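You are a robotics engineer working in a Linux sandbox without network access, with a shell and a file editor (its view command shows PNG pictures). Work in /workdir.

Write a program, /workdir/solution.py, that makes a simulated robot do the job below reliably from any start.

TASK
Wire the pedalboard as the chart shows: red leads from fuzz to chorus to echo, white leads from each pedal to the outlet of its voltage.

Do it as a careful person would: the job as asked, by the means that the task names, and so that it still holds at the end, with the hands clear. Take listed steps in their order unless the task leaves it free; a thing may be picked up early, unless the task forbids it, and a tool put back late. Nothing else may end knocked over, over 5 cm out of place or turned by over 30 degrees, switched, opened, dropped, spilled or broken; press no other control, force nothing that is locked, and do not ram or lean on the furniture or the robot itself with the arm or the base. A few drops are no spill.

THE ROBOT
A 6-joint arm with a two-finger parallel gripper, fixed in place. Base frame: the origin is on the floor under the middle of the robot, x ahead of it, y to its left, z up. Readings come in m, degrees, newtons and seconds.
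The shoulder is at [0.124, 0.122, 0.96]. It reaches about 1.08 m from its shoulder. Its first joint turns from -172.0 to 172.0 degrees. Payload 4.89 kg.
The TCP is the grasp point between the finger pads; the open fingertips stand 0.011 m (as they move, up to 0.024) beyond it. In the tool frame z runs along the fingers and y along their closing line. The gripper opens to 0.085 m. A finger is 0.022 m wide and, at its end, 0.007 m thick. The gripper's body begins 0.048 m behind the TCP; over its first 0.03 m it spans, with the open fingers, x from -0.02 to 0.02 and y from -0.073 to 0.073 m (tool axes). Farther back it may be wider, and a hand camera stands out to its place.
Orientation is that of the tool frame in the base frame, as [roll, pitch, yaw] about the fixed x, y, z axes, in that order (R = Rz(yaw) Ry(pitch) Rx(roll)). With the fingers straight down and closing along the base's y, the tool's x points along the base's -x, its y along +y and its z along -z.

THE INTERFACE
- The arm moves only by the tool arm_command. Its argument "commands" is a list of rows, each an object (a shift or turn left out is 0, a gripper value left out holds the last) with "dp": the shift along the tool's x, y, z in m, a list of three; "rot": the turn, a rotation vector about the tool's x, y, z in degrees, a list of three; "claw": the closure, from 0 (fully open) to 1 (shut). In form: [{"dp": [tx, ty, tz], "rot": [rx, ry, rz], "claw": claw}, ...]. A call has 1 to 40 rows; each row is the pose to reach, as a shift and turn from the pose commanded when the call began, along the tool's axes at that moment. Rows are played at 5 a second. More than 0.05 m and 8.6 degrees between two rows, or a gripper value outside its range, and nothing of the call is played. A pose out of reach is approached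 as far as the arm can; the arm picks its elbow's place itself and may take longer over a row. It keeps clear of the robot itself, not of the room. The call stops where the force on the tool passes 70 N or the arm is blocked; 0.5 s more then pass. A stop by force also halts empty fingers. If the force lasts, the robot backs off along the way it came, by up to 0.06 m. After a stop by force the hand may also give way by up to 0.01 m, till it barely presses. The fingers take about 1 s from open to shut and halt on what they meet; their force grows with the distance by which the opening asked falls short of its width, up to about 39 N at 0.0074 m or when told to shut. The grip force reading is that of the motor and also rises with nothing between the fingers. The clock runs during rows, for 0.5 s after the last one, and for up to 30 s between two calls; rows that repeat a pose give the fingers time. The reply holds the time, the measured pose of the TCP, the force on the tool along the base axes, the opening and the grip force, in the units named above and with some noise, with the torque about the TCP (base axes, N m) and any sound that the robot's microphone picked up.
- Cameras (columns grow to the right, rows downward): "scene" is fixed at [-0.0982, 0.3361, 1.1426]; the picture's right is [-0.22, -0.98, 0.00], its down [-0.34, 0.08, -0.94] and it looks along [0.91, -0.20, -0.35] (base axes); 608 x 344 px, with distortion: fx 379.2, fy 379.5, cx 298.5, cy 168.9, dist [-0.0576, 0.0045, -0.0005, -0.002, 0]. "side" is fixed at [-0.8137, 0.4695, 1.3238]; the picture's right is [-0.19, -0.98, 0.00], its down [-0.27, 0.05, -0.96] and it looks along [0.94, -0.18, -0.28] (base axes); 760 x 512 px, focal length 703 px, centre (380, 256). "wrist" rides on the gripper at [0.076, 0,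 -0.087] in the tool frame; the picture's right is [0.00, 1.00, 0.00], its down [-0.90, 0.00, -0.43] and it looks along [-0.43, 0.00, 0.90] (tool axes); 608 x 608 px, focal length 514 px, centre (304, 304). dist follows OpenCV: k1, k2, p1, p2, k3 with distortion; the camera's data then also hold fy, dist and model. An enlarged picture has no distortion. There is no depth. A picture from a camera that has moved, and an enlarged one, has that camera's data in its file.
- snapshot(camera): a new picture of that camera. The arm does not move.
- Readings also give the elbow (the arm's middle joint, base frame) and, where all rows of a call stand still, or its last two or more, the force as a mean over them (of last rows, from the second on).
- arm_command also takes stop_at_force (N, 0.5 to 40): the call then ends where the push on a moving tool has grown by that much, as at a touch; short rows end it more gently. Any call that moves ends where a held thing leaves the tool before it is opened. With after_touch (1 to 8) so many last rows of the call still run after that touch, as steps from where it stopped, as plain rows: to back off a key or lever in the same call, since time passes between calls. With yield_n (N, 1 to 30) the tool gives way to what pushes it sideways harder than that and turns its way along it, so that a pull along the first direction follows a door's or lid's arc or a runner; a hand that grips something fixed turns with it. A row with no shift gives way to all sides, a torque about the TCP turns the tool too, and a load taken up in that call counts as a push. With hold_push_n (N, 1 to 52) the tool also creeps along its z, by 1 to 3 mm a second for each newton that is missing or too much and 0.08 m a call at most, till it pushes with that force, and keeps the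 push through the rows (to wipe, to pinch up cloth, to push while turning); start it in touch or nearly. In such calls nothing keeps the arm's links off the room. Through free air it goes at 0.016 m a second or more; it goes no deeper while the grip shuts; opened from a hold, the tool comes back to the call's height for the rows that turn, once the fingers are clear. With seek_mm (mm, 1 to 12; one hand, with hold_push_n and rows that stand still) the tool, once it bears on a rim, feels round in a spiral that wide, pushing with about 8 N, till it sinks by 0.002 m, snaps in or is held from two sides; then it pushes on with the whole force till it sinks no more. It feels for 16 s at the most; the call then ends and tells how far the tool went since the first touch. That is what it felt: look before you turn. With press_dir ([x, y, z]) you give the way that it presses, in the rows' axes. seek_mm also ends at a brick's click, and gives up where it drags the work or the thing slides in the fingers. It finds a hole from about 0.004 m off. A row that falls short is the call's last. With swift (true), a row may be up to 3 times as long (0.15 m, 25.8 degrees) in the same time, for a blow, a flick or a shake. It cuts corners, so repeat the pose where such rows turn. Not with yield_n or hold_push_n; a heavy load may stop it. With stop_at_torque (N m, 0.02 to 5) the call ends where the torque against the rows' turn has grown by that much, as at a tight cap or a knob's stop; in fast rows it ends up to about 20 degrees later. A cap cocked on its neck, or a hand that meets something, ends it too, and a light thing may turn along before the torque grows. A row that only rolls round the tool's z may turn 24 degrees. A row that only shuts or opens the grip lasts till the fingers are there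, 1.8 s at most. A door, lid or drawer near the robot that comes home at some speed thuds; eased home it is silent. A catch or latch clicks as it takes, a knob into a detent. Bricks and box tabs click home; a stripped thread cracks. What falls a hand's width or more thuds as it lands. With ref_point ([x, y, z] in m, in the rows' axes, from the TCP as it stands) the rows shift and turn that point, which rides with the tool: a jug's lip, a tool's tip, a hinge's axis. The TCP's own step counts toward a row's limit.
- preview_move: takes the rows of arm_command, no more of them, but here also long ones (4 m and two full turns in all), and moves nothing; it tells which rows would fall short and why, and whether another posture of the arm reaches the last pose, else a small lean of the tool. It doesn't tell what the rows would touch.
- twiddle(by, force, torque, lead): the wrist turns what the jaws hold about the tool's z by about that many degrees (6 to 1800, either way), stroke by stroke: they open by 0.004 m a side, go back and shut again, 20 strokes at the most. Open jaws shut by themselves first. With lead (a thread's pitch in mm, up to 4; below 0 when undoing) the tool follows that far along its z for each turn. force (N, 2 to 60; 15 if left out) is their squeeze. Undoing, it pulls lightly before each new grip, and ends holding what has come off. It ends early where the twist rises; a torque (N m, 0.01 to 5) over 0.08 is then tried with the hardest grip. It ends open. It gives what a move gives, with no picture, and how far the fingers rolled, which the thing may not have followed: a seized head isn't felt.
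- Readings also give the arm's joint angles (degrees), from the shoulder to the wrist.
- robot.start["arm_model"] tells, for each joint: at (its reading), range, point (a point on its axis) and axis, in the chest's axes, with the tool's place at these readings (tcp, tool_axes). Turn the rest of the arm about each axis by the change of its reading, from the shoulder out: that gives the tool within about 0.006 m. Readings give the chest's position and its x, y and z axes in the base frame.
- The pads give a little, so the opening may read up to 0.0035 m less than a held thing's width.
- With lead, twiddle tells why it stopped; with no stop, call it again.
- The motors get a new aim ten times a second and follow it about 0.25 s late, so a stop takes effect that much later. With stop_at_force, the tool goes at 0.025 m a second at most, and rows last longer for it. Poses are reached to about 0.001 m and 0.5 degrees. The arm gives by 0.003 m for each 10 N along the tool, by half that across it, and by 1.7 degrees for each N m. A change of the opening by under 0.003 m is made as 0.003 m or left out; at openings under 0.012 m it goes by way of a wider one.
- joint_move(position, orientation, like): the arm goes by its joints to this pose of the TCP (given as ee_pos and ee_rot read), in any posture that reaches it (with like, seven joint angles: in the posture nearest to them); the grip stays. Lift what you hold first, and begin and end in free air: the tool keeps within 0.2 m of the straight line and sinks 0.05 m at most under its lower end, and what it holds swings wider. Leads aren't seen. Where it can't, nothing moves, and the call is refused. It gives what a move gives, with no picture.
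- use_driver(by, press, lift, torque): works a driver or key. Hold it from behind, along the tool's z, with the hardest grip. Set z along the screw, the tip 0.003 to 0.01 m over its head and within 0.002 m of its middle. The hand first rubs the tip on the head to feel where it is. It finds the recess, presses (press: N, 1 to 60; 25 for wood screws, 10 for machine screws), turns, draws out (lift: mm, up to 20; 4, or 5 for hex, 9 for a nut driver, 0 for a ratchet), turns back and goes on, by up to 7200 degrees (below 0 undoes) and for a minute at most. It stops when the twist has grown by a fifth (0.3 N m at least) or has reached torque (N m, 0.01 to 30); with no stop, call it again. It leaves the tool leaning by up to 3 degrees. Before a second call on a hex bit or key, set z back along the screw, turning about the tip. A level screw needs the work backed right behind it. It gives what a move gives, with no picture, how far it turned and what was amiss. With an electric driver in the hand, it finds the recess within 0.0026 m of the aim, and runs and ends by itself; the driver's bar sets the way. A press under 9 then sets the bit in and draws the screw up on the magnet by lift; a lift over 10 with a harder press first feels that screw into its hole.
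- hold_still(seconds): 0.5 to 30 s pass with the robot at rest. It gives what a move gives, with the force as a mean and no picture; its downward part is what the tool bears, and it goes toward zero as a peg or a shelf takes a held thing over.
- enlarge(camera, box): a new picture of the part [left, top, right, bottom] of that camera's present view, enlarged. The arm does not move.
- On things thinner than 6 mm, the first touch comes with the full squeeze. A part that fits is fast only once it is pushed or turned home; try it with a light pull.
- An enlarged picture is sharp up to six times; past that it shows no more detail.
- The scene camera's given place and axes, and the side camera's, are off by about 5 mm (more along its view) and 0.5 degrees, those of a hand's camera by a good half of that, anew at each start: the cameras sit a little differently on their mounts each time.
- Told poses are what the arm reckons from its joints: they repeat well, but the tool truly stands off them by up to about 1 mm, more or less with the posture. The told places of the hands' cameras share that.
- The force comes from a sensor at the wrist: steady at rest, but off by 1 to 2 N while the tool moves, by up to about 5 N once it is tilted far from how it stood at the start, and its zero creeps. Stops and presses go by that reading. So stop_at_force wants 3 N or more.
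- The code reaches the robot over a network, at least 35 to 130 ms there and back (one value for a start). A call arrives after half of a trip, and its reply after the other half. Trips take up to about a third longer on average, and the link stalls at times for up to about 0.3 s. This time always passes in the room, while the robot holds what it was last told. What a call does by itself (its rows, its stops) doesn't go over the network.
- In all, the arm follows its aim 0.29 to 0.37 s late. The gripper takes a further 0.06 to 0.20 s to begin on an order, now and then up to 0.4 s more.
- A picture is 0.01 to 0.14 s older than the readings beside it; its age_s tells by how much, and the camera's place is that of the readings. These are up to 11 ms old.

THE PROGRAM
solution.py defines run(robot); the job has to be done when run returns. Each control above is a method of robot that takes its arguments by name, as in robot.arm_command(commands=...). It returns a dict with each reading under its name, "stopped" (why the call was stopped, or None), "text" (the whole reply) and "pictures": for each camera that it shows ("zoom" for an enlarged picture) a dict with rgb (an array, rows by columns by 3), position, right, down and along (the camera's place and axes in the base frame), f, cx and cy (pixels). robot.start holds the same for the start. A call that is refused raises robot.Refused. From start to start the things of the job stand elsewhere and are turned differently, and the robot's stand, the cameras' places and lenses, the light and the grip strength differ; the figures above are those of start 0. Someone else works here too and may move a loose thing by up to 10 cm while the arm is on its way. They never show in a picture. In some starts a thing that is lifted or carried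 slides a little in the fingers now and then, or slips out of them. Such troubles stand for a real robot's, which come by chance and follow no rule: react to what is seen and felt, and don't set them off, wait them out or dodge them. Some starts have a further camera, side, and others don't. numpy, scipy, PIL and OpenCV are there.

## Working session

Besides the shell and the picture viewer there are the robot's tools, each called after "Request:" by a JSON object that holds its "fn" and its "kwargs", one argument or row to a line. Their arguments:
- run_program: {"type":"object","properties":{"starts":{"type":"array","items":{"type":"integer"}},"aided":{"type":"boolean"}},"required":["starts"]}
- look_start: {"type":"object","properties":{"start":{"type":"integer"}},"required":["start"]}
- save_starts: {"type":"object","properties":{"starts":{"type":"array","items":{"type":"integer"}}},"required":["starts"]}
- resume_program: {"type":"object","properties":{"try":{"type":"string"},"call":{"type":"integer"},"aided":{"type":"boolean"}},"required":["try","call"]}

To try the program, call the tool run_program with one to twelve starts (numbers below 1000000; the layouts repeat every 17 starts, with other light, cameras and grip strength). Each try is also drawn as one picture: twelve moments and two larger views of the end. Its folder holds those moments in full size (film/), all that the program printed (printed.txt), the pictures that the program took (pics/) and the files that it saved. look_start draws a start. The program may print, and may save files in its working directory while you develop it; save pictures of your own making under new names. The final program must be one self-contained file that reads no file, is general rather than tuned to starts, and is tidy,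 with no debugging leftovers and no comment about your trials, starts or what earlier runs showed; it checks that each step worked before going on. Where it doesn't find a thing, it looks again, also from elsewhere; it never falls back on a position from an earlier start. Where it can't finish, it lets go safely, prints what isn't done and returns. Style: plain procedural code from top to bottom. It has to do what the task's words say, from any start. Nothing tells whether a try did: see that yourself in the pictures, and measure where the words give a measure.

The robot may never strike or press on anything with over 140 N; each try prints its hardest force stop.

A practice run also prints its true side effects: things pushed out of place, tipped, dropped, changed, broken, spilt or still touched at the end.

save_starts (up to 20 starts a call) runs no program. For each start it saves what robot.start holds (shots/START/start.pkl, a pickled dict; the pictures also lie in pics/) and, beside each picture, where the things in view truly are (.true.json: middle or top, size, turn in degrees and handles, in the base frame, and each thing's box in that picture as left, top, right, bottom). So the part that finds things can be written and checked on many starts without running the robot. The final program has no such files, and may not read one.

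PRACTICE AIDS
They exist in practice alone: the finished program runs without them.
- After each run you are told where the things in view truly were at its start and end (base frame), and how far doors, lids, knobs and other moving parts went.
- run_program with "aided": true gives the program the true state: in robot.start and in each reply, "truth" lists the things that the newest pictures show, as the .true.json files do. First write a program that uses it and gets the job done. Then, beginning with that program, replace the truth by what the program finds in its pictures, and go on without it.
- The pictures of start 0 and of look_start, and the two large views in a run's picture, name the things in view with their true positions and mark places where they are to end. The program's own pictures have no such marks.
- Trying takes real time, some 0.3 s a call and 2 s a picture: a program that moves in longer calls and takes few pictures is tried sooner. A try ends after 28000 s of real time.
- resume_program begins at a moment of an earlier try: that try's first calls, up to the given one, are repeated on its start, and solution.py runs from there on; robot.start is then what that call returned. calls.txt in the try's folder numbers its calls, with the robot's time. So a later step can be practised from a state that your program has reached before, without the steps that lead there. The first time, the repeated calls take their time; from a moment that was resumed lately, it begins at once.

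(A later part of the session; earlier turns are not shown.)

```bash
cd /workdir && cat src/p6_hand.py
```

```text
# ---------------------------------------------------------------- grips

def solids(job):
    """Points along the edges of what the hand must keep off: frame, boxes, knobs, chart and seated plugs."""
    points = []
    for half, front, back, height in ((FRAME_HALF, 0, 0.15, 0.022), (0.27, 0, 0.13, BOX_TOP), (0.255, 0.03, 0.11, 0.084),
                                      *[(0.33, 0.15 + 0.2 * height, 0.25, height) for height in np.arange(0.03, 0.34, 0.05)]):
        points += [(x, front, height) for x in np.arange(-half, half, 0.005)]
        points += [(x, y, height) for x in (-half, half) for y in np.arange(front, back, 0.005)]
    for jack, colour in job.seated.items():
        points += [jack_place(jack) + [x, -y, 0.004] for x in (-0.005, 0.005)
                   for y in np.arange(0, LEADS[colour].half + LEADS[colour].back + 0.01, 0.005)]
    return from_board(job.board, points)


def hand_fits(job, place, angles, opening, headroom=0.12):
    """Whether the hand keeps clear at this pose, and the arm reaches both it and the air above it."""
    x, y, z = ((job.solids - place) @ tool_axes(angles)).T
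    up = FINGER_TIP - z
    wide = opening / 2 + np.interp(up, [0, 0.02, 0.037, 0.05, 0.09], [0.01, 0.017, 0.019, 0.035, 0.059])
    deep = np.interp(up, [0.037, 0.045, 0.09, 0.1], [0.014, 0.023, 0.023, 0.045])
    fingers = (up > -0.004) & (np.abs(y) < wide) & (np.abs(x) < deep)
    camera = (up > 0.082) & (np.abs(y) < 0.05) & (x > 0) & (x < 0.11)
    return not np.any(fingers | camera) and reachable(job, place, angles) and reachable(job, place + headroom * UP, angles)


def tip_depth(angles, opening=0.0):
    """How far the lowest corner of the fingers lies under the TCP."""
    return np.abs(tool_axes(angles)[2]) @ [FINGER_HALF, opening / 2 + FINGER_THICKNESS, FINGER_TIP]


def grip_pose(job, spot, angles, opening=0.0):
    """The pose in which the fingers stand on the bench with their middle line through this spot."""
    along = tool_axes(angles)[:, 2]
    level = job.board.origin[2] + tip_depth(angles, opening)
    return spot + along * (level - spot[2]) / along[2], np.array(angles, float)


def covered(top, spot, yaw, radius, opening):
    """How many square millimetres of leads lie where the open fingers come down on both sides of this spot."""
    side = np.arange(radius + 0.0008 + 2 * top.cell, opening / 2 + FINGER_THICKNESS + 0.002, 0.0005)
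    grid = plane(spot, heading(yaw), heading(yaw + 90), np.arange(-0.0125, 0.0126, 0.0005), np.r_[-side, side])
    return sample(top.clutter, project(top, grid)).sum() / 4


def spoilt(job, place):
    return any(np.linalg.norm((place - other)[:2]) < 0.012 for other in job.spoilt)


def plug_grip(job, top, end):
    """A grip on the plug's body with which it can be set into its jack, or None. Without a map it ignores cables."""
    lead, bench = LEADS[end.colour], job.board.origin[2]
    if not end.found or spoilt(job, end.place):
        return None
    jack = seated_plug(job.board, end.colour, end.jack)
    axis = -tool_axes((end.yaw, -end.tilt, 0))[:, 0]
    for pitch in (3, 11, 19, 27):
        at_jack, angles = grip_pose(job, np.r_[jack.place[:2], bench + lead.radius], (jack.yaw, pitch, 0))
        if not reachable(job, at_jack + (JACK_HEIGHT + 0.01) * UP + 0.01 * heading(jack.yaw), angles):
            continue
        for play, along in itertools.product((0.011, 0.006), np.arange(lead.half - 0.016, 0.003 - lead.half, -0.003)):
            spot, opening = end.place + along * axis, 2 * lead.radius + play
            rise = max(spot[2] - bench - FINGER_HALF * abs(np.sin(np.radians(pitch - end.tilt))) - 0.006, 0.0008)
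            pose = grip_pose(job, spot - rise * UP, (end.yaw, pitch - end.tilt, 0))
            if (top is None or covered(top, spot, end.yaw, lead.radius, opening) < BARE) and hand_fits(job, *pose, opening):
                return Record(pose=pose, opening=opening, width=2 * lead.radius, spot=spot, bare=True, rise=rise)
    return None


def spare_grip(job, top, end):
    """Any grip that will move this end: on the plug, with the fingertips over cables beside it, or on its cable."""
    lead, path, ahead = LEADS[end.colour], end.path, heading(end.yaw)
    spots = [(cost + 300 * abs(along), end.place + along * ahead, ahead, lead.radius, cover)
             for along in (0, 0.006, -0.006) for cost, cover in ((0, BARE), (8, 60), (16, 150), (60, np.inf)) if end.found]
    spots += [(cost + index, path[index], path[index - 3] - path[index + 3], lead.cable, cover)
              for index in range(4, len(path) - 3) for cost, cover in ((25, BARE), (95, np.inf))]
    leans = itertools.product((0, 12, 24), (0, 10, -10, 18, -18, 25, -25), (0.014, 0.007))
    choices = sorted(itertools.product(spots, leans), key=lambda pair: pair[0][0] + np.abs(pair[1]) @ [0.4, 0.6, -900])
    for (_, spot, ahead, radius, cover), (pitch, roll, play) in choices:
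        opening = max(2 * radius + play, 0.013)
        rise = 0.0036 if cover > BARE and radius > lead.cable else 0.0008
        bearing = np.degrees(np.arctan2(spot[1], spot[0]))
        yaw = bearing + wrap(2 * (np.degrees(np.arctan2(ahead[1], ahead[0])) - bearing)) / 2
        if (opening / 2 + FINGER_THICKNESS) * np.sin(np.radians(abs(roll))) + rise > radius + 0.0014:
            continue
        if spot[2] > job.board.origin[2] + 0.008 or spoilt(job, spot):
            continue
        pose = grip_pose(job, spot, (yaw, pitch, roll), opening)
        if covered(top, spot, yaw, radius, opening) < cover and hand_fits(job, *pose, opening):
            return Record(pose=pose, opening=opening, width=2 * radius, spot=spot, bare=cover == BARE, rise=rise)
    return None


def take(job, grip):
    """Feel for the bench with the open fingers and close them. Returns how much higher it was than expected."""
    place, angles = grip.pose
    travel(job, (place + 0.075 * UP, angles), opening=grip.opening)
    job.rest = np.array(job.reply["force"])
    job.spoilt.append(grip.spot)
    if move(job, (place + 0.008 * UP, angles), settle=1, stop_at_force=6):
        raise Trouble("the fingers met something over the bench")
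    touched = move(job, (place - 0.005 * UP, angles), step=0.002, stop_at_force=4)
    felt = job.place[2] - place[2]
    if not touched or (grip.bare and felt > 0.0024):
        raise Trouble("the fingers did not come down on the bare bench")
    move(job, (place + max(felt, grip.rise + min(felt, 0.0024 * grip.bare)) * UP, angles))
    note(job, job.robot.arm_command(commands=[{"claw": 1.0}] * 3))
    job.held = grip.width
    check_hold(job)
    job.spoilt.pop()
    return felt


def check_hold(job):
    if not job.held - 0.0025 < job.reply["grip_width"] < job.held + 0.0012 or job.reply["grip_width"] < 0.001:
        raise Trouble("the fingers do not hold what they should")


def release(job):
    """Open the fingers a little and draw them up."""
    note(job, job.robot.arm_command(commands=[{"claw": 1 - (job.reply["grip_width"] + 0.011) / 0.085}] * 2))
    job.held = None
    move(job, (job.place + 0.05 * UP, job.angles), stop_at_force=8)


def lay_down(job):
    """Lower what the fingers hold till they meet the bench, and let go of it."""
    floor = job.board.origin[2] + tip_depth(job.angles, job.held)
    if job.place[2] > floor + 0.002 and job.reply["grip_width"] > 0.001:
        move(job, (np.r_[job.place[:2], floor + 0.001], job.angles), step=0.005, stop_at_force=5)
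    release(job)


# ---------------------------------------------------------------- moving a lead

def draw(job, ways, force=6):
    """Take what is held through the poses. Where the lead holds back, go back the same way."""
    for passed, way in enumerate(ways):
        if move(job, way, step=0.02, stop_at_force=force) or np.linalg.norm(job.reply["force"] - job.rest) > force:
            check_hold(job)
            if passed:
                move(job, *ways[passed - 1::-1], step=0.02, stop_at_force=force)
            raise Trouble("the lead is held back")
    check_hold(job)


def lift_off(job, top, end, level):
    """The first pose of a move: up, and along the plug away from a cable that may lie over its pin or its tail."""
    lead, ahead, start = LEADS[end.colour], heading(end.yaw), job.place
    pin, tail = room_round(top, end, end.place + np.array([np.linspace(0, lead.half + lead.pin, 9),
                                                           np.linspace(0, -lead.back - 0.03, 9)])[..., None] * ahead)
    way = -0.04 if pin.min() < min(tail.min(), 0.008) else 0.03 * (end.anchor is None)
    for share in (1, 0.5, 0):
        lifted = np.r_[(start + share * way * ahead)[:2], level]
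        if all(hand_fits(job, start + part * (lifted - start), job.angles, job.held + 0.008) for part in (0.3, 0.6, 1)):
            break
    return lifted, job.angles


def arch(job, end, first, last, margin):
    """Poses from first to last that rise over the other cables, off the board and within the lead's own length."""
    board, poses = job.board, []
    span = np.linalg.norm(last[0] - first[0])
    rise = np.clip(0.8 * span, CARRY_HEIGHT, ARCH_HEIGHT) - CARRY_HEIGHT
    for share in np.arange(0, 1, 1 / 6):
        place, angles = (a + share * (b - a) for a, b in zip(first, last))
        bow, y = np.sqrt(np.sin(np.pi * share)), to_board(board, place)[1]
        low = place - max(y + margin, bow * (y + 0.16) * min(span / 0.2, 1), 0) * heading(board.yaw)
        high = low + bow * rise * UP
        if end.anchor and share:
            tether = high - cable_root(end.anchor)
            high -= tether * [1, 1, 0] * max(1 - 0.8 * LEADS[end.colour].length / np.linalg.norm(tether), 0)
        poses.append((high if reachable(job, high, angles) else low, angles))
    return poses + [last]


def carry(job, top, end, place, angles, margin):
    """Bring what was just gripped over place."""
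    level = job.board.origin[2] + CARRY_HEIGHT + tip_depth(angles)
    first = lift_off(job, top, end, level)
    draw(job, [first] + arch(job, end, first, (np.r_[place[:2], level], angles), margin))


def within_reach(job, place, angles):
    """The pose, slid along the board toward the robot as far as the arm needs."""
    toward = np.sign(place @ heading(job.board.yaw + 90)) * heading(job.board.yaw - 90)
    ways = [place + way * toward for way in np.arange(0, 0.4, 0.02)]
    return next((way for way in ways if reachable(job, way, angles)), place), angles


def landing(job, top, end):
    """A free spot, in the board's frame, for the other plug of a lead that goes into its first jack."""
    lead = LEADS[end.colour]
    shares, ys = np.mgrid[0.6:0.91:0.025, -0.15:-0.069:0.01].reshape(2, -1)
    spots = np.c_[jack_place(end.jack)[0] + end.side * shares * lead.length, ys, np.zeros(len(ys))]
    axis = spots[:, None] + np.array([[x, 0, lead.radius] for x in (-0.03, -0.015, 0, 0.015, 0.03)])
    room = np.minimum(room_round(top, end, from_board(job.board, axis)), 0.04).mean(1)
    costs = 0.04 * np.abs(shares - 0.8) + 0.1 * np.abs(ys + 0.11) - room + np.maximum(np.abs(spots[:, 0]) - STRIP_HALF, 0)
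    return spots[costs.argmin()]


def hoist(job, top, end, place, angles):
    """Lift the whole lead by the plug just gripped, so that it comes out from under all others, and lay it out
    on top of them while bringing that plug over place."""
    lead, board = LEADS[end.colour], job.board
    level = CARRY_HEIGHT + tip_depth(angles)
    height = lead.length + 2 * lead.back + lead.half + lead.pin
    ways = [lift_off(job, top, end, board.origin[2] + level)]
    start, spot, goal = to_board(board, ways[0][0]), landing(job, top, end), to_board(board, place)
    raised, trailing = np.array([job.angles[0], 20, 0]), np.array([board.yaw + 90 * end.side, 20 * (end.side < 0), 0])
    for share in np.arange(1, 7) / 6:
        way = [start[0], start[1] + share * (spot[1] - start[1]), level + share * (height - level)]
        ways.append(within_reach(job, from_board(board, way), job.angles + share * (raised - job.angles)))
    for share in np.arange(0, 9) / 8:
        way = np.r_[spot[:2] + [share ** 0.85, share ** 3] * (goal - spot)[:2], height + share * (level - height)]
        ways.append(within_reach(job, from_board(board, way), trailing + share ** 3 * (angles - trailing)))
    draw(job, ways)


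def open_spots(job, top, end, towed):
    """Places and turns for this plug on a free part of the bench, best first. A plug that is towed only goes back."""
    lead, board = LEADS[end.colour], job.board
    xs, ys, turns = np.mgrid[-0.3:0.31:0.015, -0.175:-0.07:0.0125, -75:76:15].reshape(3, -1)
    places = from_board(board, np.c_[xs, ys, np.full(len(xs), lead.radius)])
    aheads = np.array([heading(end.yaw + turn) for turn in turns])
    axis = places[:, None] + np.linspace(-lead.back, lead.half + lead.pin, 7)[:, None] * aheads[:, None]
    clear = (room_round(top, end, axis) + [0.008, 0.004, 0, 0, 0, 0.004, 0.008]).min(1)
    costs = (np.linalg.norm(places - end.place, axis=1) + 0.0006 * np.abs(turns) - 10 * np.minimum(clear, 0.025)
             + 0.003 * np.maximum(np.abs(end.yaw + turns - board.yaw) - 100, 0)
             + 3 * np.maximum(np.hypot(places[:, 0], places[:, 1]) - 0.88, 0))
    forward = (places - end.place) @ heading(end.yaw)
    costs += (5 * np.maximum(forward + 0.04, 0) + 0.003 * np.abs(turns)) if towed else -0.5 * np.minimum(forward, 0)
    for place, reach in [(place, 0.03) for place in job.spoilt] + [(end.place, min(0.02 + 0.015 * job.stalls, 0.08))]:
        costs += 0.3 * (np.linalg.norm((places - place)[:, :2], axis=1) < reach)
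    if end.anchor:
        costs += 10 * np.maximum(np.linalg.norm(axis[:, 0] - cable_root(end.anchor), axis=1) - 0.85 * lead.length, 0)
    return [(places[index], turns[index]) for index in np.argsort(costs)[:600]]


def open_pose(job, top, end, grip):
    """Where the hand, with this grip on this end, should lay it down: if may be, where it can then be plugged in."""
    lead, (start, angles) = LEADS[end.colour], grip.pose
    for choosy, (place, turn) in itertools.product((True, False), open_spots(job, top, end, grip.width < lead.radius)):
        shift = Rotation.from_euler("z", turn, degrees=True).apply(start - end.place)
        target = np.r_[(place + shift)[:2], start[2]], angles * [1, 1, 0] + [turn, 0, 0]
        x, y, _ = to_board(job.board, target[0])
        laid = Record(colour=end.colour, place=place, yaw=end.yaw + turn, tilt=0.0, jack=end.jack, found=True)
        if abs(x) < STRIP_HALF and -0.2 < y < -0.06 and hand_fits(job, *target, 0.024):
            if not choosy or plug_grip(job, None, laid):
                return target
    return None


def shift_lead(job, top, end):
    """Take the lead as best may be and lay this end in the open."""
    grip = spare_grip(job, top, end)
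    target = grip and open_pose(job, top, end, grip)
    if not target:
        job.spoilt.append(grip.spot if grip else end.place)
        raise Trouble("the lead can't be moved from where it lies")
    take(job, grip)
    carry(job, top, end, *target, 0.06)
    lay_down(job)


def free_pinned(job, top):
    """Pull out a lead that runs under a corner of the board, by its plug beside the board. Returns whether one did."""
    for end in loose_ends(job, top, job.wires[0]) + loose_ends(job, top, job.wires[-1]):
        x, y, _ = to_board(job.board, end.path).T
        if end.whole and y[0] > y[-1] and np.any((y > 0) & (np.abs(x) < FRAME_HALF)):
            grip = spare_grip(job, top, end)
            if grip:
                take(job, grip)
                start, angles, job.misses = job.place + 0.004 * UP, job.angles, 2
                draw(job, [(start - way * heading(job.board.yaw), angles) for way in np.linspace(0, y[0] + 0.08, 5)], 22)
                lay_down(job)
                return True
    return False


# ---------------------------------------------------------------- plugging in

def advance(job, way, **options):
    return move(job, (job.place + way * heading(job.board.yaw), job.angles), **options)


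def push_home(job, lead, home, rest):
    """Push the held plug along its jack till it snaps in and bears, then ease off. rest is the force in free air."""
    inward = heading(job.board.yaw)
    push = (rest - job.reply["force"]) @ inward
    way = (home - job.place) @ inward + 0.0035 - push / STIFFNESS
    for _ in range(8):
        stopped = advance(job, way, step=0.001, settle=2, stop_at_force=max(20 - push, 8))
        push, way = (rest - job.reply["force"]) @ inward, 0.001
        if stopped or push > (lead.firm if job.snap else 21):
            break
    advance(job, -0.8 * push / STIFFNESS)


def enter(job, lead, home, angles):
    """Bring the plug's tip into its jack, feeling round if it meets the rim. Returns whether it is in."""
    inward = heading(job.board.yaw)
    move(job, (home - lead.catch * inward, angles), step=0.002, settle=1, stop_at_force=9)
    if (home - job.place) @ inward > lead.pin - 0.002:
        note(job, job.robot.arm_command(commands=[{}] * 10, hold_push_n=10, seek_mm=4,
                                        press_dir=(job.axes.T @ inward).tolist()))
    check_hold(job)
    return job.snap or (home - job.place) @ inward < lead.pin - 0.002


def plug_in(job, top, end, grip):
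    """Pick the plug up, bring it level before its jack and push it home."""
    lead, board, inward = LEADS[end.colour], job.board, heading(job.board.yaw)
    middle = end.place + take(job, grip) * UP
    offset = job.axes.T @ (middle - job.place) * [1, 0, 1]
    for attempt, (rise, tilt) in enumerate(((0.0, 0), (0.004, 5), (-0.003, -3))):
        angles = np.array([board.yaw, grip.pose[1][1] + end.tilt + tilt, 0])
        home = seated_plug(board, end.colour, end.jack).place - tool_axes(angles) @ offset + rise * UP
        before = home - (lead.pin + 0.012) * inward
        if attempt == 0 and end.anchor:
            carry(job, top, end, before - 0.006 * inward, angles, lead.pin + lead.half + 0.02)
        elif attempt == 0:
            hoist(job, top, end, before - 0.006 * inward, angles)
        if move(job, (before, angles), step=0.01, settle=2, stop_at_force=8):
            break
        rest, job.snap = np.array(job.reply["force"]), False
        if enter(job, lead, home, angles):
            push_home(job, lead, home, rest)
        if job.snap or (home - job.place) @ inward < 0.45 * lead.pin:
            job.seated[end.jack] = end.colour
            job.snapped = job.snapped - {end.jack} | ({end.jack} if job.snap else set())
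            job.allowed[end.jack] = HOME_GAP if job.snap else -np.inf
            return release(job)
        advance(job, (before - job.place) @ inward, step=0.005, stop_at_force=25)
    job.misses += 1
    place, angles = open_pose(job, top, end, grip) or grip.pose
    move(job, (job.place - 0.01 * inward + 0.02 * UP, job.angles), (place + CARRY_HEIGHT * UP, angles),
         step=0.02, stop_at_force=8)
    raise Trouble("the plug did not go into its jack")


def press_again(job, jack, gap):
    """Grip a plug that isn't surely home and push it in. One that has snapped in before and won't move is home."""
    lead, board, inward = LEADS[job.seated[jack]], job.board, heading(job.board.yaw)
    spot = from_board(board, jack_place(jack) - [0, max(gap, 0) + 0.018, JACK_HEIGHT - lead.radius])
    poses = [grip_pose(job, spot, (board.yaw, pitch, 0)) for pitch in (3, 11, 19, 27)]
    poses = [(place + (JACK_HEIGHT - lead.radius) * UP, angles) for place, angles in poses]
    place, angles = next((pose for pose in poses if reachable(job, pose[0] + 0.03 * inward, pose[1])), poses[-1])
    travel(job, (place + 0.04 * UP, angles), opening=2 * lead.radius + 0.011)
    job.allowed[jack] = max(job.allowed[jack], HOME_GAP) + 0.002 * (jack in job.snapped)
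    if move(job, (place, angles), step=0.004, settle=2, stop_at_force=5):
        raise Trouble("the fingers met something beside the plug")
    rest, home, job.snap = np.array(job.reply["force"]), job.place + gap * inward, False
    note(job, job.robot.arm_command(commands=[{"claw": 1.0}] * 3))
    if job.reply["grip_width"] > lead.radius:
        push_home(job, lead, home, rest)
        if job.snap:
            job.snapped.add(jack)
        if jack in job.snapped:
            job.allowed[jack] = HOME_GAP + max((home - job.place) @ inward + 0.002, 0) * (not job.snap)
    elif jack not in job.snapped:
        del job.seated[jack]
    release(job)
```

```bash
cd /workdir && cat src/p7_run.py src/p5_look.py
```

```text
# ---------------------------------------------------------------- the job

def check_seats(job, top, closely):
    """See that the plugs set so far are in and home, and mend one that isn't. Returns whether all were."""
    for jack, colour in sorted(job.seated.items(), key=lambda item: jack_place(item[0])[0]):
        if closely or seat_gap(top, job.board, colour, jack) > job.allowed[jack] + 0.0015:
            gap = close_gap(job, colour, jack)
            if gap == np.inf:
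                del job.seated[jack]
                raise Trouble(f"the plug has left jack {jack}")
            if gap > job.allowed[jack]:
                press_again(job, jack, gap)
                return False
    return True


def effort(job, top, end):
    """How little this plug suits as the next one: far out, turned away, hemmed in or doubtful."""
    board, lead = job.board, LEADS[end.colour]
    near = np.vstack([end.place + np.linspace(0, lead.half + lead.pin, 6)[:, None] * heading(end.yaw), end.path[:15]])
    crowding = 0.015 - min(room_round(top, end, near[None]).min(), 0.015)
    return (-3 * to_board(board, end.path)[:, 1].mean() + 2 * max(np.hypot(*end.place[:2]) - 0.85, 0) + 15 * crowding
            + 0.001 * abs(end.yaw - board.yaw) + 0.4 * (plug_grip(job, top, end) is None)
            + 0.5 * spoilt(job, end.place) + 0.5 * (not end.whole) + 2.0 * (not end.found))


def next_plug(job, top, wire):
    """Set one more plug of this wire into its jack, or else move it to where that can be done."""
    ends = loose_ends(job, top, wire)
    if not ends:
        raise Trouble(f"no loose {wire.colour} lead is to be seen")
    end = min(ends, key=lambda end: effort(job, top, end))
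    if end.found:
        job.ghosts.append(end.place)
        view, plug = look_at_plug(job, end)
        if plug is None:
            raise Trouble("the plug is not where it seemed to be")
        job.ghosts.pop()
        end.place, end.yaw = plug.place, end.yaw + wrap(plug.yaw - end.yaw)
        doubtful = end.anchor and end.margin < 12 and job.stalls < 4
        if not doubtful and plug_grip(job, view, end):
            measure_tilt(job, end, view)
            grip = plug_grip(job, view, end)
            if grip:
                return plug_in(job, top, end, grip)
    shift_lead(job, top, end)


def wire_board(job):
    """Go on plug by plug, from a fresh look each time, till every lead is seen to be home."""
    for turn in range(80):
        count = len(job.seated)
        try:
            if job.misses > 1:
                job.misses = 0
                find_board(job, closely=True)
            top = survey(job)
            if turn == 0:
                job.wall = wall_place(top, job.board)
            wire = next((wire for wire in job.wires if not set(wire.jacks) <= set(job.seated)), None)
            if not job.seated and turn < 4 and free_pinned(job, top):
                continue
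            if check_seats(job, top, closely=wire is None):
                if wire is None:
                    return True
                next_plug(job, top, wire)
        except Trouble as trouble:
            print(trouble)
            if job.held:
                lay_down(job)
        job.stalls += 1
        if len(job.seated) > count:
            job.stalls = job.misses = 0
        if job.stalls % 6 == 0:
            job.spoilt.clear()
        if job.stalls == 10:
            job.ghosts.clear()
        if job.stalls > 20:
            break
    return False


def run(robot):
    job = new_job(robot)
    try:
        job.wires = plan_wiring(find_board(job, closely=True))
        done = wire_board(job)
        travel(job, overhead_pose(job, job.board, 0.16), opening=0.085)
    except (Trouble, robot.Refused) as trouble:
        print(trouble)
        done = False
        if job.held:
            lay_down(job)
    if done:
        print("The pedalboard is wired.")
    else:
        left = [wire.jacks for wire in job.wires if not set(wire.jacks) <= set(job.seated)]
        print("Not done:", left or "the wiring as a whole has not been confirmed")


# ---------------------------------------------------------------- looking

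def zoom(job, left, top, size):
    """An enlarged square of the hand camera's view, given in shares of the picture's width."""
    width = job.robot.start["pictures"]["wrist"]["rgb"].shape[1]
    return look(job, [round(share * width) for share in (left, top, left + size, top + size)])


def survey(job):
    """Map the bench before the board from above, and follow the board if it has moved."""
    for attempt in range(3):
        board, views = job.board, []
        pose = overhead_pose(job, board, 0.16)
        for angle, left in ((SWING, 0.375), (-SWING, 0.0)):
            travel(job, swung(pose, heading(board.yaw), angle), opening=0.085)
            views.append(zoom(job, left, 0.02, 0.625))
        seen = follow_board(job, views)
        if seen is not None:
            if np.linalg.norm(seen.origin - board.origin) > 0.0012 or abs(seen.yaw - board.yaw) > 0.3:
                job.board = seen
            job.solids = solids(job)
            return bench_map(job.board, views, from_board(job.board, [0, -0.11, 0]), np.array([1.0, 0.44]), 0.0007)
        print("the pedalboard has been moved")
        find_board(job, closely=attempt > 0)
    raise Trouble("the pedalboard does not stay in its place")


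def wall_place(top, board):
    """How far along the board the wall is at least, by the leads as they are laid out."""
    plugs = [plug for colour, lead in LEADS.items() for plug in find_plugs(top, board, colour)[:2 * lead.count]]
    return max([WALL_LEAST] + [to_board(board, plug.place)[0] + WALL_MARGIN for plug in plugs if plug.score > 0.78])


def close_look(job, place, yaw, lean=0):
    """Map a hand's breadth round a plug from close above, or leaning about the plug's axis by so many degrees."""
    bearing = np.degrees(np.arctan2(place[1], place[0]))
    for share, facing, pitch in itertools.product((1, 0.5, 0), (yaw, bearing), (-8, 2, 12, 22, 32)):
        pose = swung(camera_pose(place, 0.26, facing, pitch, 12), heading(yaw), share * lean, place)
        if hand_fits(job, *pose, 0.04, headroom=0.0):
            travel(job, pose, opening=0.04, height=0.12)
            view = zoom(job, 0.27, 0.09, 0.46)
            centre = unproject(view, project(view, place), job.board.origin[2])
            return bench_map(job.board, [view], centre, np.array([0.16, 0.16]), 0.00035)
    raise Trouble("no close view is within reach")


def look_at_plug(job, end, lean=0):
    """A close map of a loose plug, and the plug as it shows there, or None."""
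    top = close_look(job, end.place, end.yaw, lean)
    near = [plug for plug in find_plugs(top, job.board, end.colour)
            if np.linalg.norm(plug.place - end.place) < 0.01 and abs(wrap(plug.yaw - end.yaw)) < 25]
    return top, min(near, key=lambda plug: np.linalg.norm(plug.place - end.place), default=None)


def measure_tilt(job, end, top):
    """Add views from both sides to the one from above, and tell from them how the plug tilts and how high it lies."""
    lead, ahead, side = LEADS[end.colour], heading(end.yaw), heading(end.yaw + 90)
    slants, shifts = [[0, 0.05]], [[0, 0]]
    for view, plug in [(top, end)] + [look_at_plug(job, end, lean) for lean in (LEAN, -LEAN)]:
        if plug is end or (plug and plug.score > 0.7):
            sight = view.position - end.place
            slants.append([1, sight @ side / sight[2]])
            shifts.append([(plug.place - end.place) @ side, np.tan(np.radians(plug.yaw - end.yaw))])
    (aside, turn), (sink, slope) = np.linalg.lstsq(slants, shifts, rcond=None)[0]
    tilt = np.arctan(slope) * (abs(slope) > 0.04)
    resting = lead.radius * (np.cos(tilt) - 1) + lead.half * abs(np.sin(tilt))
    rise = -sink - 0.001 if -sink > resting + 0.0028 else resting
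    sight = top.position - end.place
    end.place = end.place + aside * side + rise * (UP + ahead * (sight @ ahead) / sight[2])
    end.yaw, end.tilt = end.yaw + np.degrees(turn), np.degrees(tilt)


def seat_gap(top, board, colour, jack):
    """How far the plug in this jack stands out from home; infinite where no plug shows in it."""
    home, inward = seated_plug(board, colour, jack), heading(board.yaw)
    hidden = 0.6 * np.maximum(*top.masks.values())
    top = Record(**dict(vars(top), masks={colour: np.maximum(top.masks[colour], hidden)}))
    fits = [fit_plug(top, colour, home.place - out * inward, board.yaw, 0.002)
            for out in np.arange(0, LEADS[colour].pin + 0.003, 0.005)]
    best = max(fits, key=lambda plug: plug.score)
    aside, along, _ = to_board(board, best.place) - to_board(board, home.place)
    return -along if best.score > 0.55 and abs(aside) < 0.005 else np.inf


def close_gap(job, colour, jack):
    """The gap as seen from close above, and from the sides if a cable or a shadow may hide the plug."""
    gap = np.inf
    for lean in (0, LEAN, -LEAN):
        if gap > max(job.allowed[jack], HOME_GAP):
            top = close_look(job, seated_plug(job.board, colour, jack).place, job.board.yaw, lean)
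            gap = min(gap, seat_gap(top, job.board, colour, jack))
    return gap


def far_jack(wire, jack):
    return wire.jacks[1 - wire.jacks.index(jack)]


def turning(path):
    """By how many degrees a cable turns left along its path."""
    steps = np.diff(path, axis=0)
    yaws = np.degrees(np.unwrap(np.arctan2(steps[:, 1], steps[:, 0])))
    return yaws[-1] - yaws[0]


def first_jack(wire):
    """The jack to begin with: the right one, if that leaves room to lay the lead out to the left."""
    left, right = sorted(wire.jacks, key=lambda jack: jack_place(jack)[0])
    return right if jack_place(right)[0] - 0.75 * LEADS[wire.colour].length > -STRIP_HALF else left


def loose_ends(job, top, wire):
    """The loose plugs with which this wire might go on.

    Each has the cable's path from that plug on, and a heading counted in the turns that leave the cable uncurled."""
    board, colour = job.board, wire.colour
    open_wires = [other for other in job.wires if other.colour == colour and not set(other.jacks) <= set(job.seated)]
    dangling = [seated_plug(board, colour, jack) for other in open_wires for jack in other.jacks if jack in job.seated]
    anchor = next((jack for jack in wire.jacks if jack in job.seated), None)
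    jack = far_jack(wire, anchor) if anchor else first_jack(wire)
    side = np.sign(jack_place(far_jack(wire, jack))[0] - jack_place(jack)[0])
    ghosts = [from_board(board, jack_place(taken) - [0, out, 0])
              for taken in job.seated if job.seated[taken] == colour for out in (0.005, 0.015, 0.025, 0.035)]
    loose, ends = find_plugs(top, board, colour, ghosts + job.ghosts), []
    for lead in pair_plugs(top, board, colour, dangling, loose, len(open_wires)):
        if lead.plugs[0].jack != anchor:
            continue
        for plug, other, path in ((*lead.plugs, lead.path), (*lead.plugs[::-1], lead.path[::-1])):
            found = plug is not None
            if not found:
                ahead = path[0] - path[min(5, len(path) - 1)]
                yaw = np.degrees(np.arctan2(ahead[1], ahead[0]))
                plug = Record(colour=colour, place=path[0] + 0.05 * heading(yaw), yaw=yaw, jack=None)
            if not plug.jack:
                natural = turning(path) - 180 * side if anchor and lead.whole and job.stalls < 3 else 0.0
                turn = natural + wrap(board.yaw - plug.yaw - natural)
                ends.append(Record(colour=colour, place=plug.place, yaw=board.yaw - turn, tilt=0.0, jack=jack, side=side,
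                                   anchor=other if anchor else None, found=found, path=path, whole=lead.whole,
                                   margin=lead.margin))
    return ends


def room_round(top, end, points):
    """How far these points are from anything on the bench but this end of a lead and its cable."""
    lead, others = LEADS[end.colour], np.uint8(top.clutter)
    outline = np.vstack([end.place + (lead.half + lead.pin) * heading(end.yaw), cable_root(end)])
    for line, width in ((outline, 2 * lead.radius), (end.path, 2 * lead.cable)):
        cv2.polylines(others, [np.int32(project(top, line))], False, 0, int((width + 0.004) / top.cell))
    return sample(cv2.distanceTransform(1 - others, cv2.DIST_L2, 3) * top.cell, project(top, points))
```

```bash
cd /workdir && cat src/p3_board.py src/p4_leads.py
```

```text
# ---------------------------------------------------------------- the pedalboard

def fit_outlines(views, board):
    """Shift and turn the board till the three pedals' outlines cover their colours in the views."""
    pictures = [(view, pedal_colours(view.rgb)) for view in views]
    corners = np.array(list(itertools.product((-0.055, 0.055), (0.0, 0.13), (0.022, BOX_TOP))))

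    def moved(change):
        return Record(yaw=board.yaw + change[2], origin=from_board(board, [change[0], change[1], 0]))

    def cover(change):
        total = 0.0
        for (view, colours), (k, box) in itertools.product(pictures, enumerate(("fuzz", "chorus", "echo"))):
            outline = project(view, from_board(moved(change), corners + [BOXES[box], 0, 0]))
            mask = np.zeros(colours.shape[:2], np.uint8)
            cv2.fillConvexPoly(mask, cv2.convexHull(np.int32(outline * 16)), 1, shift=4)
            total += colours[..., k][mask > 0].sum() - 0.15 * np.count_nonzero(mask)
        return total

    best = np.zeros(3)
    for size in (0.02, 0.01, 0.005, 0.002):
        steps = np.vstack([np.zeros(3), np.eye(3), -np.eye(3)]) * [size, size, 200 * size]
        for _ in range(6):
            choice = int(np.argmax([cover(best + step) for step in steps]))
            best = best + steps[choice]
            if choice == 0:
                break
    return moved(best)


def roundness(patch, cell, radius):
    """For each place in the patch: how much of the disc round it is made of concentric rings."""
    reach = int(radius / cell)
    ring = (np.hypot(*np.mgrid[-reach:reach + 1, -reach:reach + 1]) * cell / 0.0005).astype(int)
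    rings = [np.float32(ring == k) for k in range(int(radius / 0.0005))]
    patch = np.sqrt(patch.astype(np.float32))
    sums = [cv2.filter2D(patch, -1, kernel) for kernel in rings]
    disc = sum(rings)
    flat = sum(sums) ** 2 / disc.sum()
    explained = sum(total ** 2 / kernel.sum() for total, kernel in zip(sums, rings)) - flat
    spread = cv2.filter2D(patch ** 2, -1, disc) - flat
    return explained.sum(-1) / (spread.sum(-1) + 0.05 * disc.sum())


def peak(scores, near, reach):
    """Highest score within reach of the cell near, and its place to a fraction of a cell."""
    low = np.maximum(np.array(near) - reach, 1)
    high = np.minimum(np.array(near) + reach + 1, np.array(scores.shape) - 1)
    part = scores[low[0]:high[0], low[1]:high[1]]
    row, column = np.unravel_index(part.argmax(), part.shape) + low
    place = []
    for index, (a, b, c) in ((row, scores[row - 1:row + 2, column]), (column, scores[row, column - 1:column + 2])):
        place.append(index + np.clip(0.5 * (a - c) / min(a - 2 * b + c, -1e-9), -0.5, 0.5))
    return float(scores[row, column]), place


def spot_jacks(job, picture, box, doubt, radius=0.0095):
    """Where the picture shows the empty jacks of this box, as (picture, jack, pixel) sightings."""
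    board, view, cell = job.board, make_view(picture, job.mount), 0.00025
    rim = doubt + radius + 0.003
    xs = BOXES[box] + np.arange(-JACK_PITCH - rim, JACK_PITCH + rim, cell)
    zs = JACK_HEIGHT + np.arange(-rim, rim, cell)
    grid = plane(board.origin, board_axes(board)[:, 0], UP, xs, zs)
    scores = roundness(sample(view.rgb, project(view, grid)), cell, radius)
    offsets = {(box, k): round((k + 1) * JACK_PITCH / cell) for k in (-1, 0, 1) if (box, k) not in job.seated}
    widened = cv2.dilate(scores, np.ones((5, 5)))
    together = sum((np.roll(widened, -offset, axis=1) for offset in offsets.values()), np.zeros(scores.shape))
    row, column = np.rint(peak(together, [int(rim / cell)] * 2, int(doubt / cell))[1]).astype(int)
    sightings = []
    for jack, offset in offsets.items():
        score, (z, x) = peak(scores, [row, column + offset], 8)
        if score > 0.35:
            sightings.append((picture, jack, project(view, from_board(board, [xs[0] + x * cell, 0, zs[0] + z * cell]))))
    return sightings


def adjust(job, sightings):
    """Fit the board's place and, till the wiring begins, the hand camera's seat. Returns the usual miss in pixels."""
    board, seat_doubt = job.board, np.repeat([0.003, 0.004], 3) * (0.01 if job.seated else 1)
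    seat_guess = job.mount * bool(job.seated)

    def moved(x):
        return Record(origin=board.origin + x[:3], yaw=board.yaw + np.degrees(x[3]))

    def misses(x):
        views = {id(picture): make_view(picture, x[4:]) for picture, _, _ in sightings}
        gaps = [project(views[id(picture)], from_board(moved(x), jack_place(jack))) - pixel
                for picture, jack, pixel in sightings]
        return np.r_[np.ravel(gaps), (x[4:] - seat_guess) / seat_doubt,
                     (moved(x).origin[2] - BENCH_HEIGHT) / 0.0007, x[3] / 0.05]

    fit = least_squares(misses, np.r_[np.zeros(4), job.mount], x_scale=0.001)
    fit = least_squares(misses, fit.x, loss="soft_l1", x_scale=0.001)
    job.board, job.mount = moved(fit.x), fit.x[4:]
    return float(np.median(np.abs(fit.fun[:2 * len(sightings)])))


def label(job, picture, jack):
    """The lettering over a jack, as a small grey picture."""
    view = make_view(picture, job.mount)
    grid = plane(from_board(job.board, jack_place(jack)), board_axes(job.board)[:, 0], UP,
                 np.arange(-0.016, 0.016, 0.0003), np.arange(0.009, 0.023, 0.0003))
    return sample(view.rgb, project(view, grid)).min(-1).astype(np.float32)


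def survey_faces(job):
    """Look at each box's face from close by and refine the board. Returns the labels that were read."""
    shots, sightings = [], []
    tours = [("chorus", 0, 28, 0.29), ("echo", 22, 30, 0.20), ("chorus", -30, 15, 0.18), ("chorus", 0, 32, 0.19),
             ("supply", 30, 15, 0.18), ("supply", 0, 32, 0.19), ("fuzz", -22, 30, 0.20)]
    for box, turn, pitch, distance in tours:
        target = from_board(job.board, jack_place((box, 0)))
        poses = [camera_pose(target, distance, job.board.yaw + turn * share, pitch - less)
                 for less in (0, 10, -10) for share in (1, 0, -1)]
        pose = next((pose for pose in poses if reachable(job, *pose)), None)
        if pose is not None:
            travel(job, pose, opening=0.085, height=0.12)
            shots.append((look(job).picture, box))
            sightings += spot_jacks(job, *shots[-1], 0.014 if sightings or job.wires else 0.03)
            if len(sightings) >= 2:
                adjust(job, sightings)
    for doubt in (0.014, 0.004):
        sightings = [sighting for shot in shots for sighting in spot_jacks(job, *shot, doubt)]
        if len({jack[0] for _, jack, _ in sightings}) < 2 or adjust(job, sightings) > 1.5:
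            raise Trouble("the jacks are not where the pedals seem to be")
    job.tops = None
    return {(box, k): label(job, picture, (box, k)) for picture, box in shots for k in (-1, 0, 1)}


def find_board(job, closely):
    """Find the pedalboard with the fixed camera or by sweeping the hand camera, and measure it closely if asked."""
    for bearing in (None, 15, -25, 55, -65):
        views = [make_view(job.robot.snapshot(camera="scene")["pictures"]["scene"])]
        if bearing is not None:
            travel(job, (0.5 * heading(bearing) + UP * (BENCH_HEIGHT + 0.5), (bearing, 0, 0)), opening=0.085)
            views.append(look(job))
        board = find_board_roughly(views)
        for _ in range(3):
            if board is None:
                break
            travel(job, overhead_pose(job, board, 0.0), opening=0.085)
            view = look(job)
            before, board = board, find_board_roughly([view])
            if board is not None and np.linalg.norm(board.origin - before.origin) < 0.08:
                board.origin[2] = job.board.origin[2] if job.wires else BENCH_HEIGHT
                job.board = fit_outlines([view], board)
                try:
                    return survey_faces(job) if closely else None
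                except Trouble as trouble:
                    print(trouble)
                    break
    raise Trouble("the pedalboard was not found")


def follow_board(job, views):
    """Where the board stands, by the pattern of its boxes' tops as first seen; None if that is not found near by."""
    board, cell, corner = job.board, 0.0008, np.array([-0.285, 0.003])
    grid = plane(board.origin + BOX_TOP * UP, *board_axes(board).T[:2],
                 np.arange(corner[0], -corner[0], cell), np.arange(corner[1], 0.05, cell))
    greys = [np.log(np.float32(view.rgb).mean(-1) + 20) for view in views]
    tops = sum(sample(grey - cv2.GaussianBlur(grey, (0, 0), 10), project(view, grid)) for view, grey in zip(views, greys))
    job.tops = tops if job.tops is None else job.tops
    warp = np.eye(2, 3, dtype=np.float32)
    try:
        for blur in (6, 2.5, 0.8):
            match, warp = cv2.findTransformECC(*[cv2.GaussianBlur(image, (0, 0), blur) for image in (job.tops, tops)],
                                               warp, cv2.MOTION_EUCLIDEAN, (3, 40, 1e-5), None, 1)
    except cv2.error:
        return None
    shift = corner + cell * (warp @ np.r_[-corner / cell, 1])
    turn = np.degrees(np.arctan2(warp[1, 0], warp[0, 0]))
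    return Record(origin=from_board(board, np.r_[shift, 0]), yaw=board.yaw + turn) if match > 0.6 else None


def plan_wiring(labels):
    """The wires to lay, each a colour and two jacks, from the labels: OUT to the next IN, like voltage to like."""
    if len(labels) < len(JACKS):
        raise Trouble("not all labels could be read")
    pedals = ("fuzz", "chorus", "echo")

    def width(jack):
        ink = labels[jack][4:-4].max(0)
        return np.ptp(np.nonzero(ink > (ink.min() + ink.max()) / 2)[0])

    def likeness(pedal, k):
        return cv2.matchTemplate(labels["supply", k], labels[pedal, 0][3:-3, 4:-4], cv2.TM_CCOEFF_NORMED).max()

    out = {pedal: max((-1, 1), key=lambda k: width((pedal, k))) for pedal in pedals}
    outlets = max(itertools.permutations((-1, 0, 1)), key=lambda order: sum(map(likeness, pedals, order)))
    outlet = dict(zip(pedals, outlets))
    return ([Record(colour="red", jacks=[(a, out[a]), (b, -out[b])]) for a, b in zip(pedals, pedals[1:])]
            + [Record(colour="white", jacks=[(pedal, 0), ("supply", outlet[pedal])]) for pedal in pedals[::-1]])


# ---------------------------------------------------------------- the leads

def bench_map(board, views, centre, size, cell):
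    """Views taken from one spot, redrawn as one view straight down, with masks of the red and white leads."""
    axes = board_axes(board) * [1, -1, -1]
    position = np.mean([view.position for view in views], axis=0)
    corner = np.r_[centre[:2], board.origin[2] + 0.005] - axes[:, :2] @ size / 2
    grid = plane(corner, axes[:, 0], axes[:, 1], np.arange(0, size[0], cell), np.arange(0, size[1], cell))
    local = (corner - position) @ axes
    top = Record(position=position, axes=axes, f=local[2] / cell, centre=-local[:2] / cell, k1=0.0, cell=cell)
    blocked = np.zeros(grid.shape[:2], np.uint8)
    corners = from_board(board, list(itertools.product((-FRAME_HALF, FRAME_HALF), (-0.002, 0.15), (0.0, 0.022)))
                         + list(itertools.product((-0.27, 0.27), (-0.002, 0.13), (BOX_TOP + 0.002,))))
    cv2.fillConvexPoly(blocked, cv2.convexHull(np.int32(project(top, corners))), 1)
    top.rgb, inside = np.zeros(grid.shape, np.uint8), np.zeros(grid.shape[:2], np.float32)
    ratio = np.ones(grid.shape[:2], np.float32)
    for view in views:
        pixels = project(view, grid)
        rgb = sample(view.rgb, pixels)
        margin = np.minimum(pixels, np.array(view.rgb.shape[1::-1]) - 1 - pixels).min(-1).astype(np.float32)
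        pale = cv2.GaussianBlur(rgb.min(-1), (0, 0), 0.6)
        usable = (margin > 0) & (blocked == 0) & (redness(rgb) < 0.2)
        ground = np.where(usable, pale, np.median(pale[usable]) if usable.any() else 1).astype(np.uint8)
        ground = cv2.medianBlur(ground, int(0.02 / cell) * 2 + 1)
        better = margin > inside
        top.rgb[better], inside[better] = rgb[better], margin[better]
        ratio[better] = (pale / np.maximum(ground, 40.0))[better]
    top.seen = (inside > 1) & (blocked == 0)
    rise = ratio - 1
    crest = cv2.dilate(rise, square(0.002, cell))
    edges = cv2.dilate(cv2.morphologyEx(cv2.GaussianBlur(rise, (0, 0), 0.0005 / cell), cv2.MORPH_GRADIENT,
                                        square(0.0007, cell)), square(0.006, cell))
    white = np.clip((rise - 0.07) / (np.clip(crest, 0.28, 0.9) - 0.07), 0, 1) * np.clip(edges / 0.06 - 1, 0, 1)
    top.masks = {"red": np.float32(redness(top.rgb)), "white": np.float32(white)}
    top.clutter = np.float32((np.maximum(*top.masks.values()) > 0.5) & top.seen)
    return top


def square(reach, cell):
    return np.ones((round(reach / cell) * 2 + 1,) * 2, np.uint8)


def redness(rgb):
    red, green, blue = cv2.split(cv2.GaussianBlur(rgb, (0, 0), 0.6).astype(np.float32))
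    return np.clip(((red - green - np.maximum(green - blue, 0)) / (red + 15) - 0.12) / 0.45, 0, 1)


def plug_pattern(colour):
    """Points in a plug's own plane, and weights that add up to 1 where a mask shows just that plug."""
    lead = LEADS[colour]
    x, y = np.mgrid[-0.036:0.03:0.001, -0.0105:0.0106:0.00075].reshape(2, -1)
    y_off, front = np.abs(y), x - lead.half
    parts = [((np.abs(x) < lead.half) & (y_off < lead.radius), 0.8),
             ((x < -lead.half) & (x > -lead.back - 0.008) & (y_off < lead.cable), 0.2),
             ((np.abs(x) < lead.half) & (y_off > lead.radius) & (y_off < lead.radius + 0.003), -0.3),
             ((x < -lead.half - 0.002) & (x > -lead.back) & (y_off > 0.005) & (y_off < 0.008), -0.12),
             ((front > 0) & (front < 0.007) & (y_off < lead.radius) & (y_off > 0.003 * (colour == "white")), -0.3),
             ((front > 0.012) & (front < 0.017) & (y_off < 0.003), -0.12)]
    weights = sum(part * share / max(part.sum(), 1) for part, share in parts)
    return np.c_[x, y][weights != 0], weights[weights != 0]


def fit_plug(top, colour, place, yaw, reach):
    """The plug that fits the mask best near this place and heading."""
    points, weights = plug_pattern(colour)
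    lead, sight = LEADS[colour], place - top.position
    bulge = np.sqrt(np.maximum(lead.radius ** 2 - points[:, 1] ** 2, 0)) * abs(sight @ heading(yaw) / sight[2])
    points[:, 0] += bulge * np.clip(points[:, 0] / lead.half, -1, 1)
    points[:, 1] *= np.hypot(1, sight @ heading(yaw + 90) / sight[2])
    best = np.array([place[0], place[1], yaw])
    for size in (reach, reach / 2, reach / 4, reach / 8, reach / 16):
        tries = best + np.array(list(itertools.product((0, -1, 1), repeat=3))) * [size, size, 3000 * size]
        ahead = np.array([heading(angle) for angle in tries[:, 2]])[:, None]
        spots = (np.c_[tries[:, :2], np.full(len(tries), place[2])][:, None]
                 + points[:, :1] * ahead + points[:, 1:] * np.cross(UP, ahead))
        scores = np.minimum(1.4 * sample(top.masks[colour], project(top, spots)), 1) @ weights
        best = tries[scores.argmax()]
    return Record(colour=colour, place=np.r_[best[:2], place[2]], yaw=wrap(best[2]), score=float(scores.max()), jack=None)


def find_plugs(top, board, colour, ghosts=()):
    """The likely loose plugs of one colour, best first. ghosts are places where what looks like one isn't."""
    coarse = 0.0014
    mask = cv2.resize(np.minimum(1.4 * top.masks[colour], 1) * top.seen, None, fx=top.cell / coarse,
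                      fy=top.cell / coarse, interpolation=cv2.INTER_AREA)
    points, weights = plug_pattern(colour)
    yaws, scores = np.arange(0, 360, 10), []
    for yaw in yaws:
        spots = (points[:, :1] * heading(yaw) + points[:, 1:] * heading(yaw + 90)) @ top.axes[:, :2]
        kernel = np.zeros((57, 57), np.float32)
        np.add.at(kernel, tuple(np.rint(spots[:, ::-1] / coarse + 28).astype(int).T), weights)
        scores.append(cv2.filter2D(mask, -1, kernel, borderType=cv2.BORDER_CONSTANT))
    best, which, plugs = np.max(scores, axis=0), np.argmax(scores, axis=0), []
    for ghost in ghosts:
        cv2.circle(best, np.int32(project(top, ghost) * top.cell / coarse).tolist(), 8, 0, -1)
    for _ in range(2 * LEADS[colour].count + 6):
        row, column = np.unravel_index(best.argmax(), best.shape)
        if best[row, column] < 0.42:
            break
        cv2.circle(best, (int(column), int(row)), 6, 0, -1)
        place = unproject(top, (np.array([column, row]) + 0.5) * coarse / top.cell - 0.5,
                          board.origin[2] + LEADS[colour].radius)
        plugs.append(fit_plug(top, colour, place, yaws[which[row, column]], 0.002))
    kept = []
    for plug in sorted(plugs, key=lambda plug: -plug.score):
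        gaps = [plug.place - other.place for other in kept]
        if plug.score > 0.5 and all(abs(gap @ heading(other.yaw)) > 1.6 * LEADS[colour].half
                                    or abs(gap @ heading(other.yaw + 90)) > 0.009 for gap, other in zip(gaps, kept)):
            kept.append(plug)
    return kept


def unproject(view, pixel, height):
    sight = view.axes @ np.r_[(pixel - view.centre) / view.f, 1]
    return view.position + sight * (height - view.position[2]) / sight[2]


def seated_plug(board, colour, jack):
    return Record(colour=colour, place=from_board(board, jack_place(jack) - [0, LEADS[colour].half, 0]),
                  yaw=board.yaw, score=1.0, jack=jack)


def cable_root(plug):
    return plug.place - LEADS[plug.colour].back * heading(plug.yaw)


def trace(top, board, plug, ends, length):
    """Follow the cable out of a plug. Returns {index of an end: (cost, path)}, under None how far it shows."""
    lead, stride = LEADS[plug.colour], 0.004
    other = top.masks["white" if plug.colour == "red" else "red"]
    own = cv2.GaussianBlur(top.masks[plug.colour], (0, 0), 0.0007 / top.cell)
    likely = np.where(top.seen, np.maximum(own, 0.6 * cv2.dilate(other, np.ones((3, 3)))), 0.35).astype(np.float32)
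    turns = np.array([-24, -16, -10, -6, -3, 0, 3, 6, 10, 16, 24.0])
    floor, root = board.origin[2] + lead.cable, cable_root(plug)
    places = root + np.array([-0.001, 0, 0.001])[:, None] * heading(plug.yaw + 90)
    yaws, costs = np.full(3, plug.yaw + 180), np.zeros(3)
    history, best_costs, arrivals = [(places, None)], [0.0], {}
    for count in range(1, int(length / stride) + 10):
        fall = min(count * stride / (DROOP if plug.jack else 0.03), 1)
        height = root[2] + (floor - root[2]) * fall ** 2 * (3 - 2 * fall)
        parents = np.repeat(np.arange(len(yaws)), len(turns))
        yaws = (yaws[:, None] + turns).ravel()
        drop = np.clip(height - places[0, 2], -0.9 * stride, 0.9 * stride)
        run = np.sqrt(stride ** 2 - drop ** 2)
        ahead = np.c_[run * np.cos(np.radians(yaws)), run * np.sin(np.radians(yaws)), np.full(len(yaws), drop)]
        places = places[parents] + ahead
        shown = sample(likely, project(top, np.stack([places, places - ahead / 2], axis=1)))
        costs = (costs[:, None] + (turns / 9) ** 2).ravel() + 4 * ((1 - shown) ** 2).sum(1)
        order = np.argsort(costs)
        order = order[costs[order] < costs[order[0]] + 45]
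        keys = (np.floor(places[order, :2] / 0.0009) @ [1e7, 1e3]) + np.floor(yaws[order] % 360 / 3)
        order = order[np.sort(np.unique(keys, return_index=True)[1])][:700]
        places, yaws, costs = places[order], yaws[order], costs[order]
        history.append((places, parents[order]))
        best_costs.append(costs[0])
        for index, end in enumerate(ends):
            if end is plug or count * stride < 0.6 * length:
                continue
            gap = (cable_root(end) - places)[:, :2]
            along, aside = gap @ heading(end.yaw)[:2], gap @ heading(end.yaw + 90)[:2]
            surplus = (count * stride + along - length) / (0.008 if plug.jack else 0.003)
            total = (costs + (aside / 0.001) ** 2 + (wrap(yaws - end.yaw) / 12) ** 2 + 8 * np.log1p(surplus ** 2 / 4)
                     + (best_costs[-1] / count + 0.3) * max(length / stride - count, 0)
                     + 1e4 * ((along < 0) | (along > stride)))
            if total.min() < arrivals.get(index, (500,))[0]:
                arrivals[index] = (total.min(), count, total.argmin())
    lost = np.nonzero(np.array(best_costs[6:]) - best_costs[:-6] > 22)[0]
    arrivals[None] = (0.0, lost[0] + 2 if len(lost) else int(length / stride), 0)
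    paths = {}
    for index, (cost, count, state) in arrivals.items():
        path = []
        for places, parents in history[count::-1]:
            path.append(places[state])
            state = None if parents is None else parents[state]
        paths[index] = (cost, np.array(path[::-1]))
    return paths


def pair_plugs(top, board, colour, seated, loose, wanted):
    """Sort the plugs of one colour into leads: records of two plugs, the path between them and a margin of trust.

    seated are plugs whose other end is still loose; where their cable can't be followed, they take a plug that is
    left over. An end that is not found is None."""
    lost, length = 170.0, LEADS[colour].length
    plugs = seated + loose[:2 * wanted - len(seated) + 3]
    traces = [trace(top, board, plug, plugs, length) for plug in plugs]
    links = {}
    for a, b in itertools.permutations(range(len(plugs)), 2):
        ways = [(*traces[a][b], True)] if b in traces[a] else []
        if plugs[a].jack and plugs[b].score > 0.7 and np.linalg.norm(cable_root(plugs[a]) - cable_root(plugs[b])) < length:
            ways.append((lost - 35, traces[b][None][1][::-1], False))
        if ways and not plugs[b].jack:
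            cost, path, whole = min(ways, key=lambda way: way[0])
            cost += 80 * (2 - plugs[a].score - plugs[b].score)
            if (b, a) not in links or cost < links[b, a].cost:
                links.pop((b, a), None)
                links[a, b] = Record(plugs=[plugs[a], plugs[b]], cost=cost, path=path, whole=whole)
    for a, plug in enumerate(plugs):
        links[a, None] = Record(plugs=[plug, None], cost=lost + 80 * (1 - plug.score), path=traces[a][None][1], whole=False)
    choices = []
    for count in range(wanted + 1):
        for choice in itertools.combinations(links, count):
            used = [index for link in choice for index in link if index is not None]
            if len(set(used)) == len(used) and set(range(len(seated))) <= set(used):
                choices.append((sum(links[link].cost for link in choice) + (wanted - count) * (lost + 40), choice))
    least, best = min(choices, key=lambda choice: choice[0])
    for link in best:
        links[link].margin = min((cost for cost, choice in choices if link not in choice), default=np.inf) - least
    return [links[link] for link in best]
```

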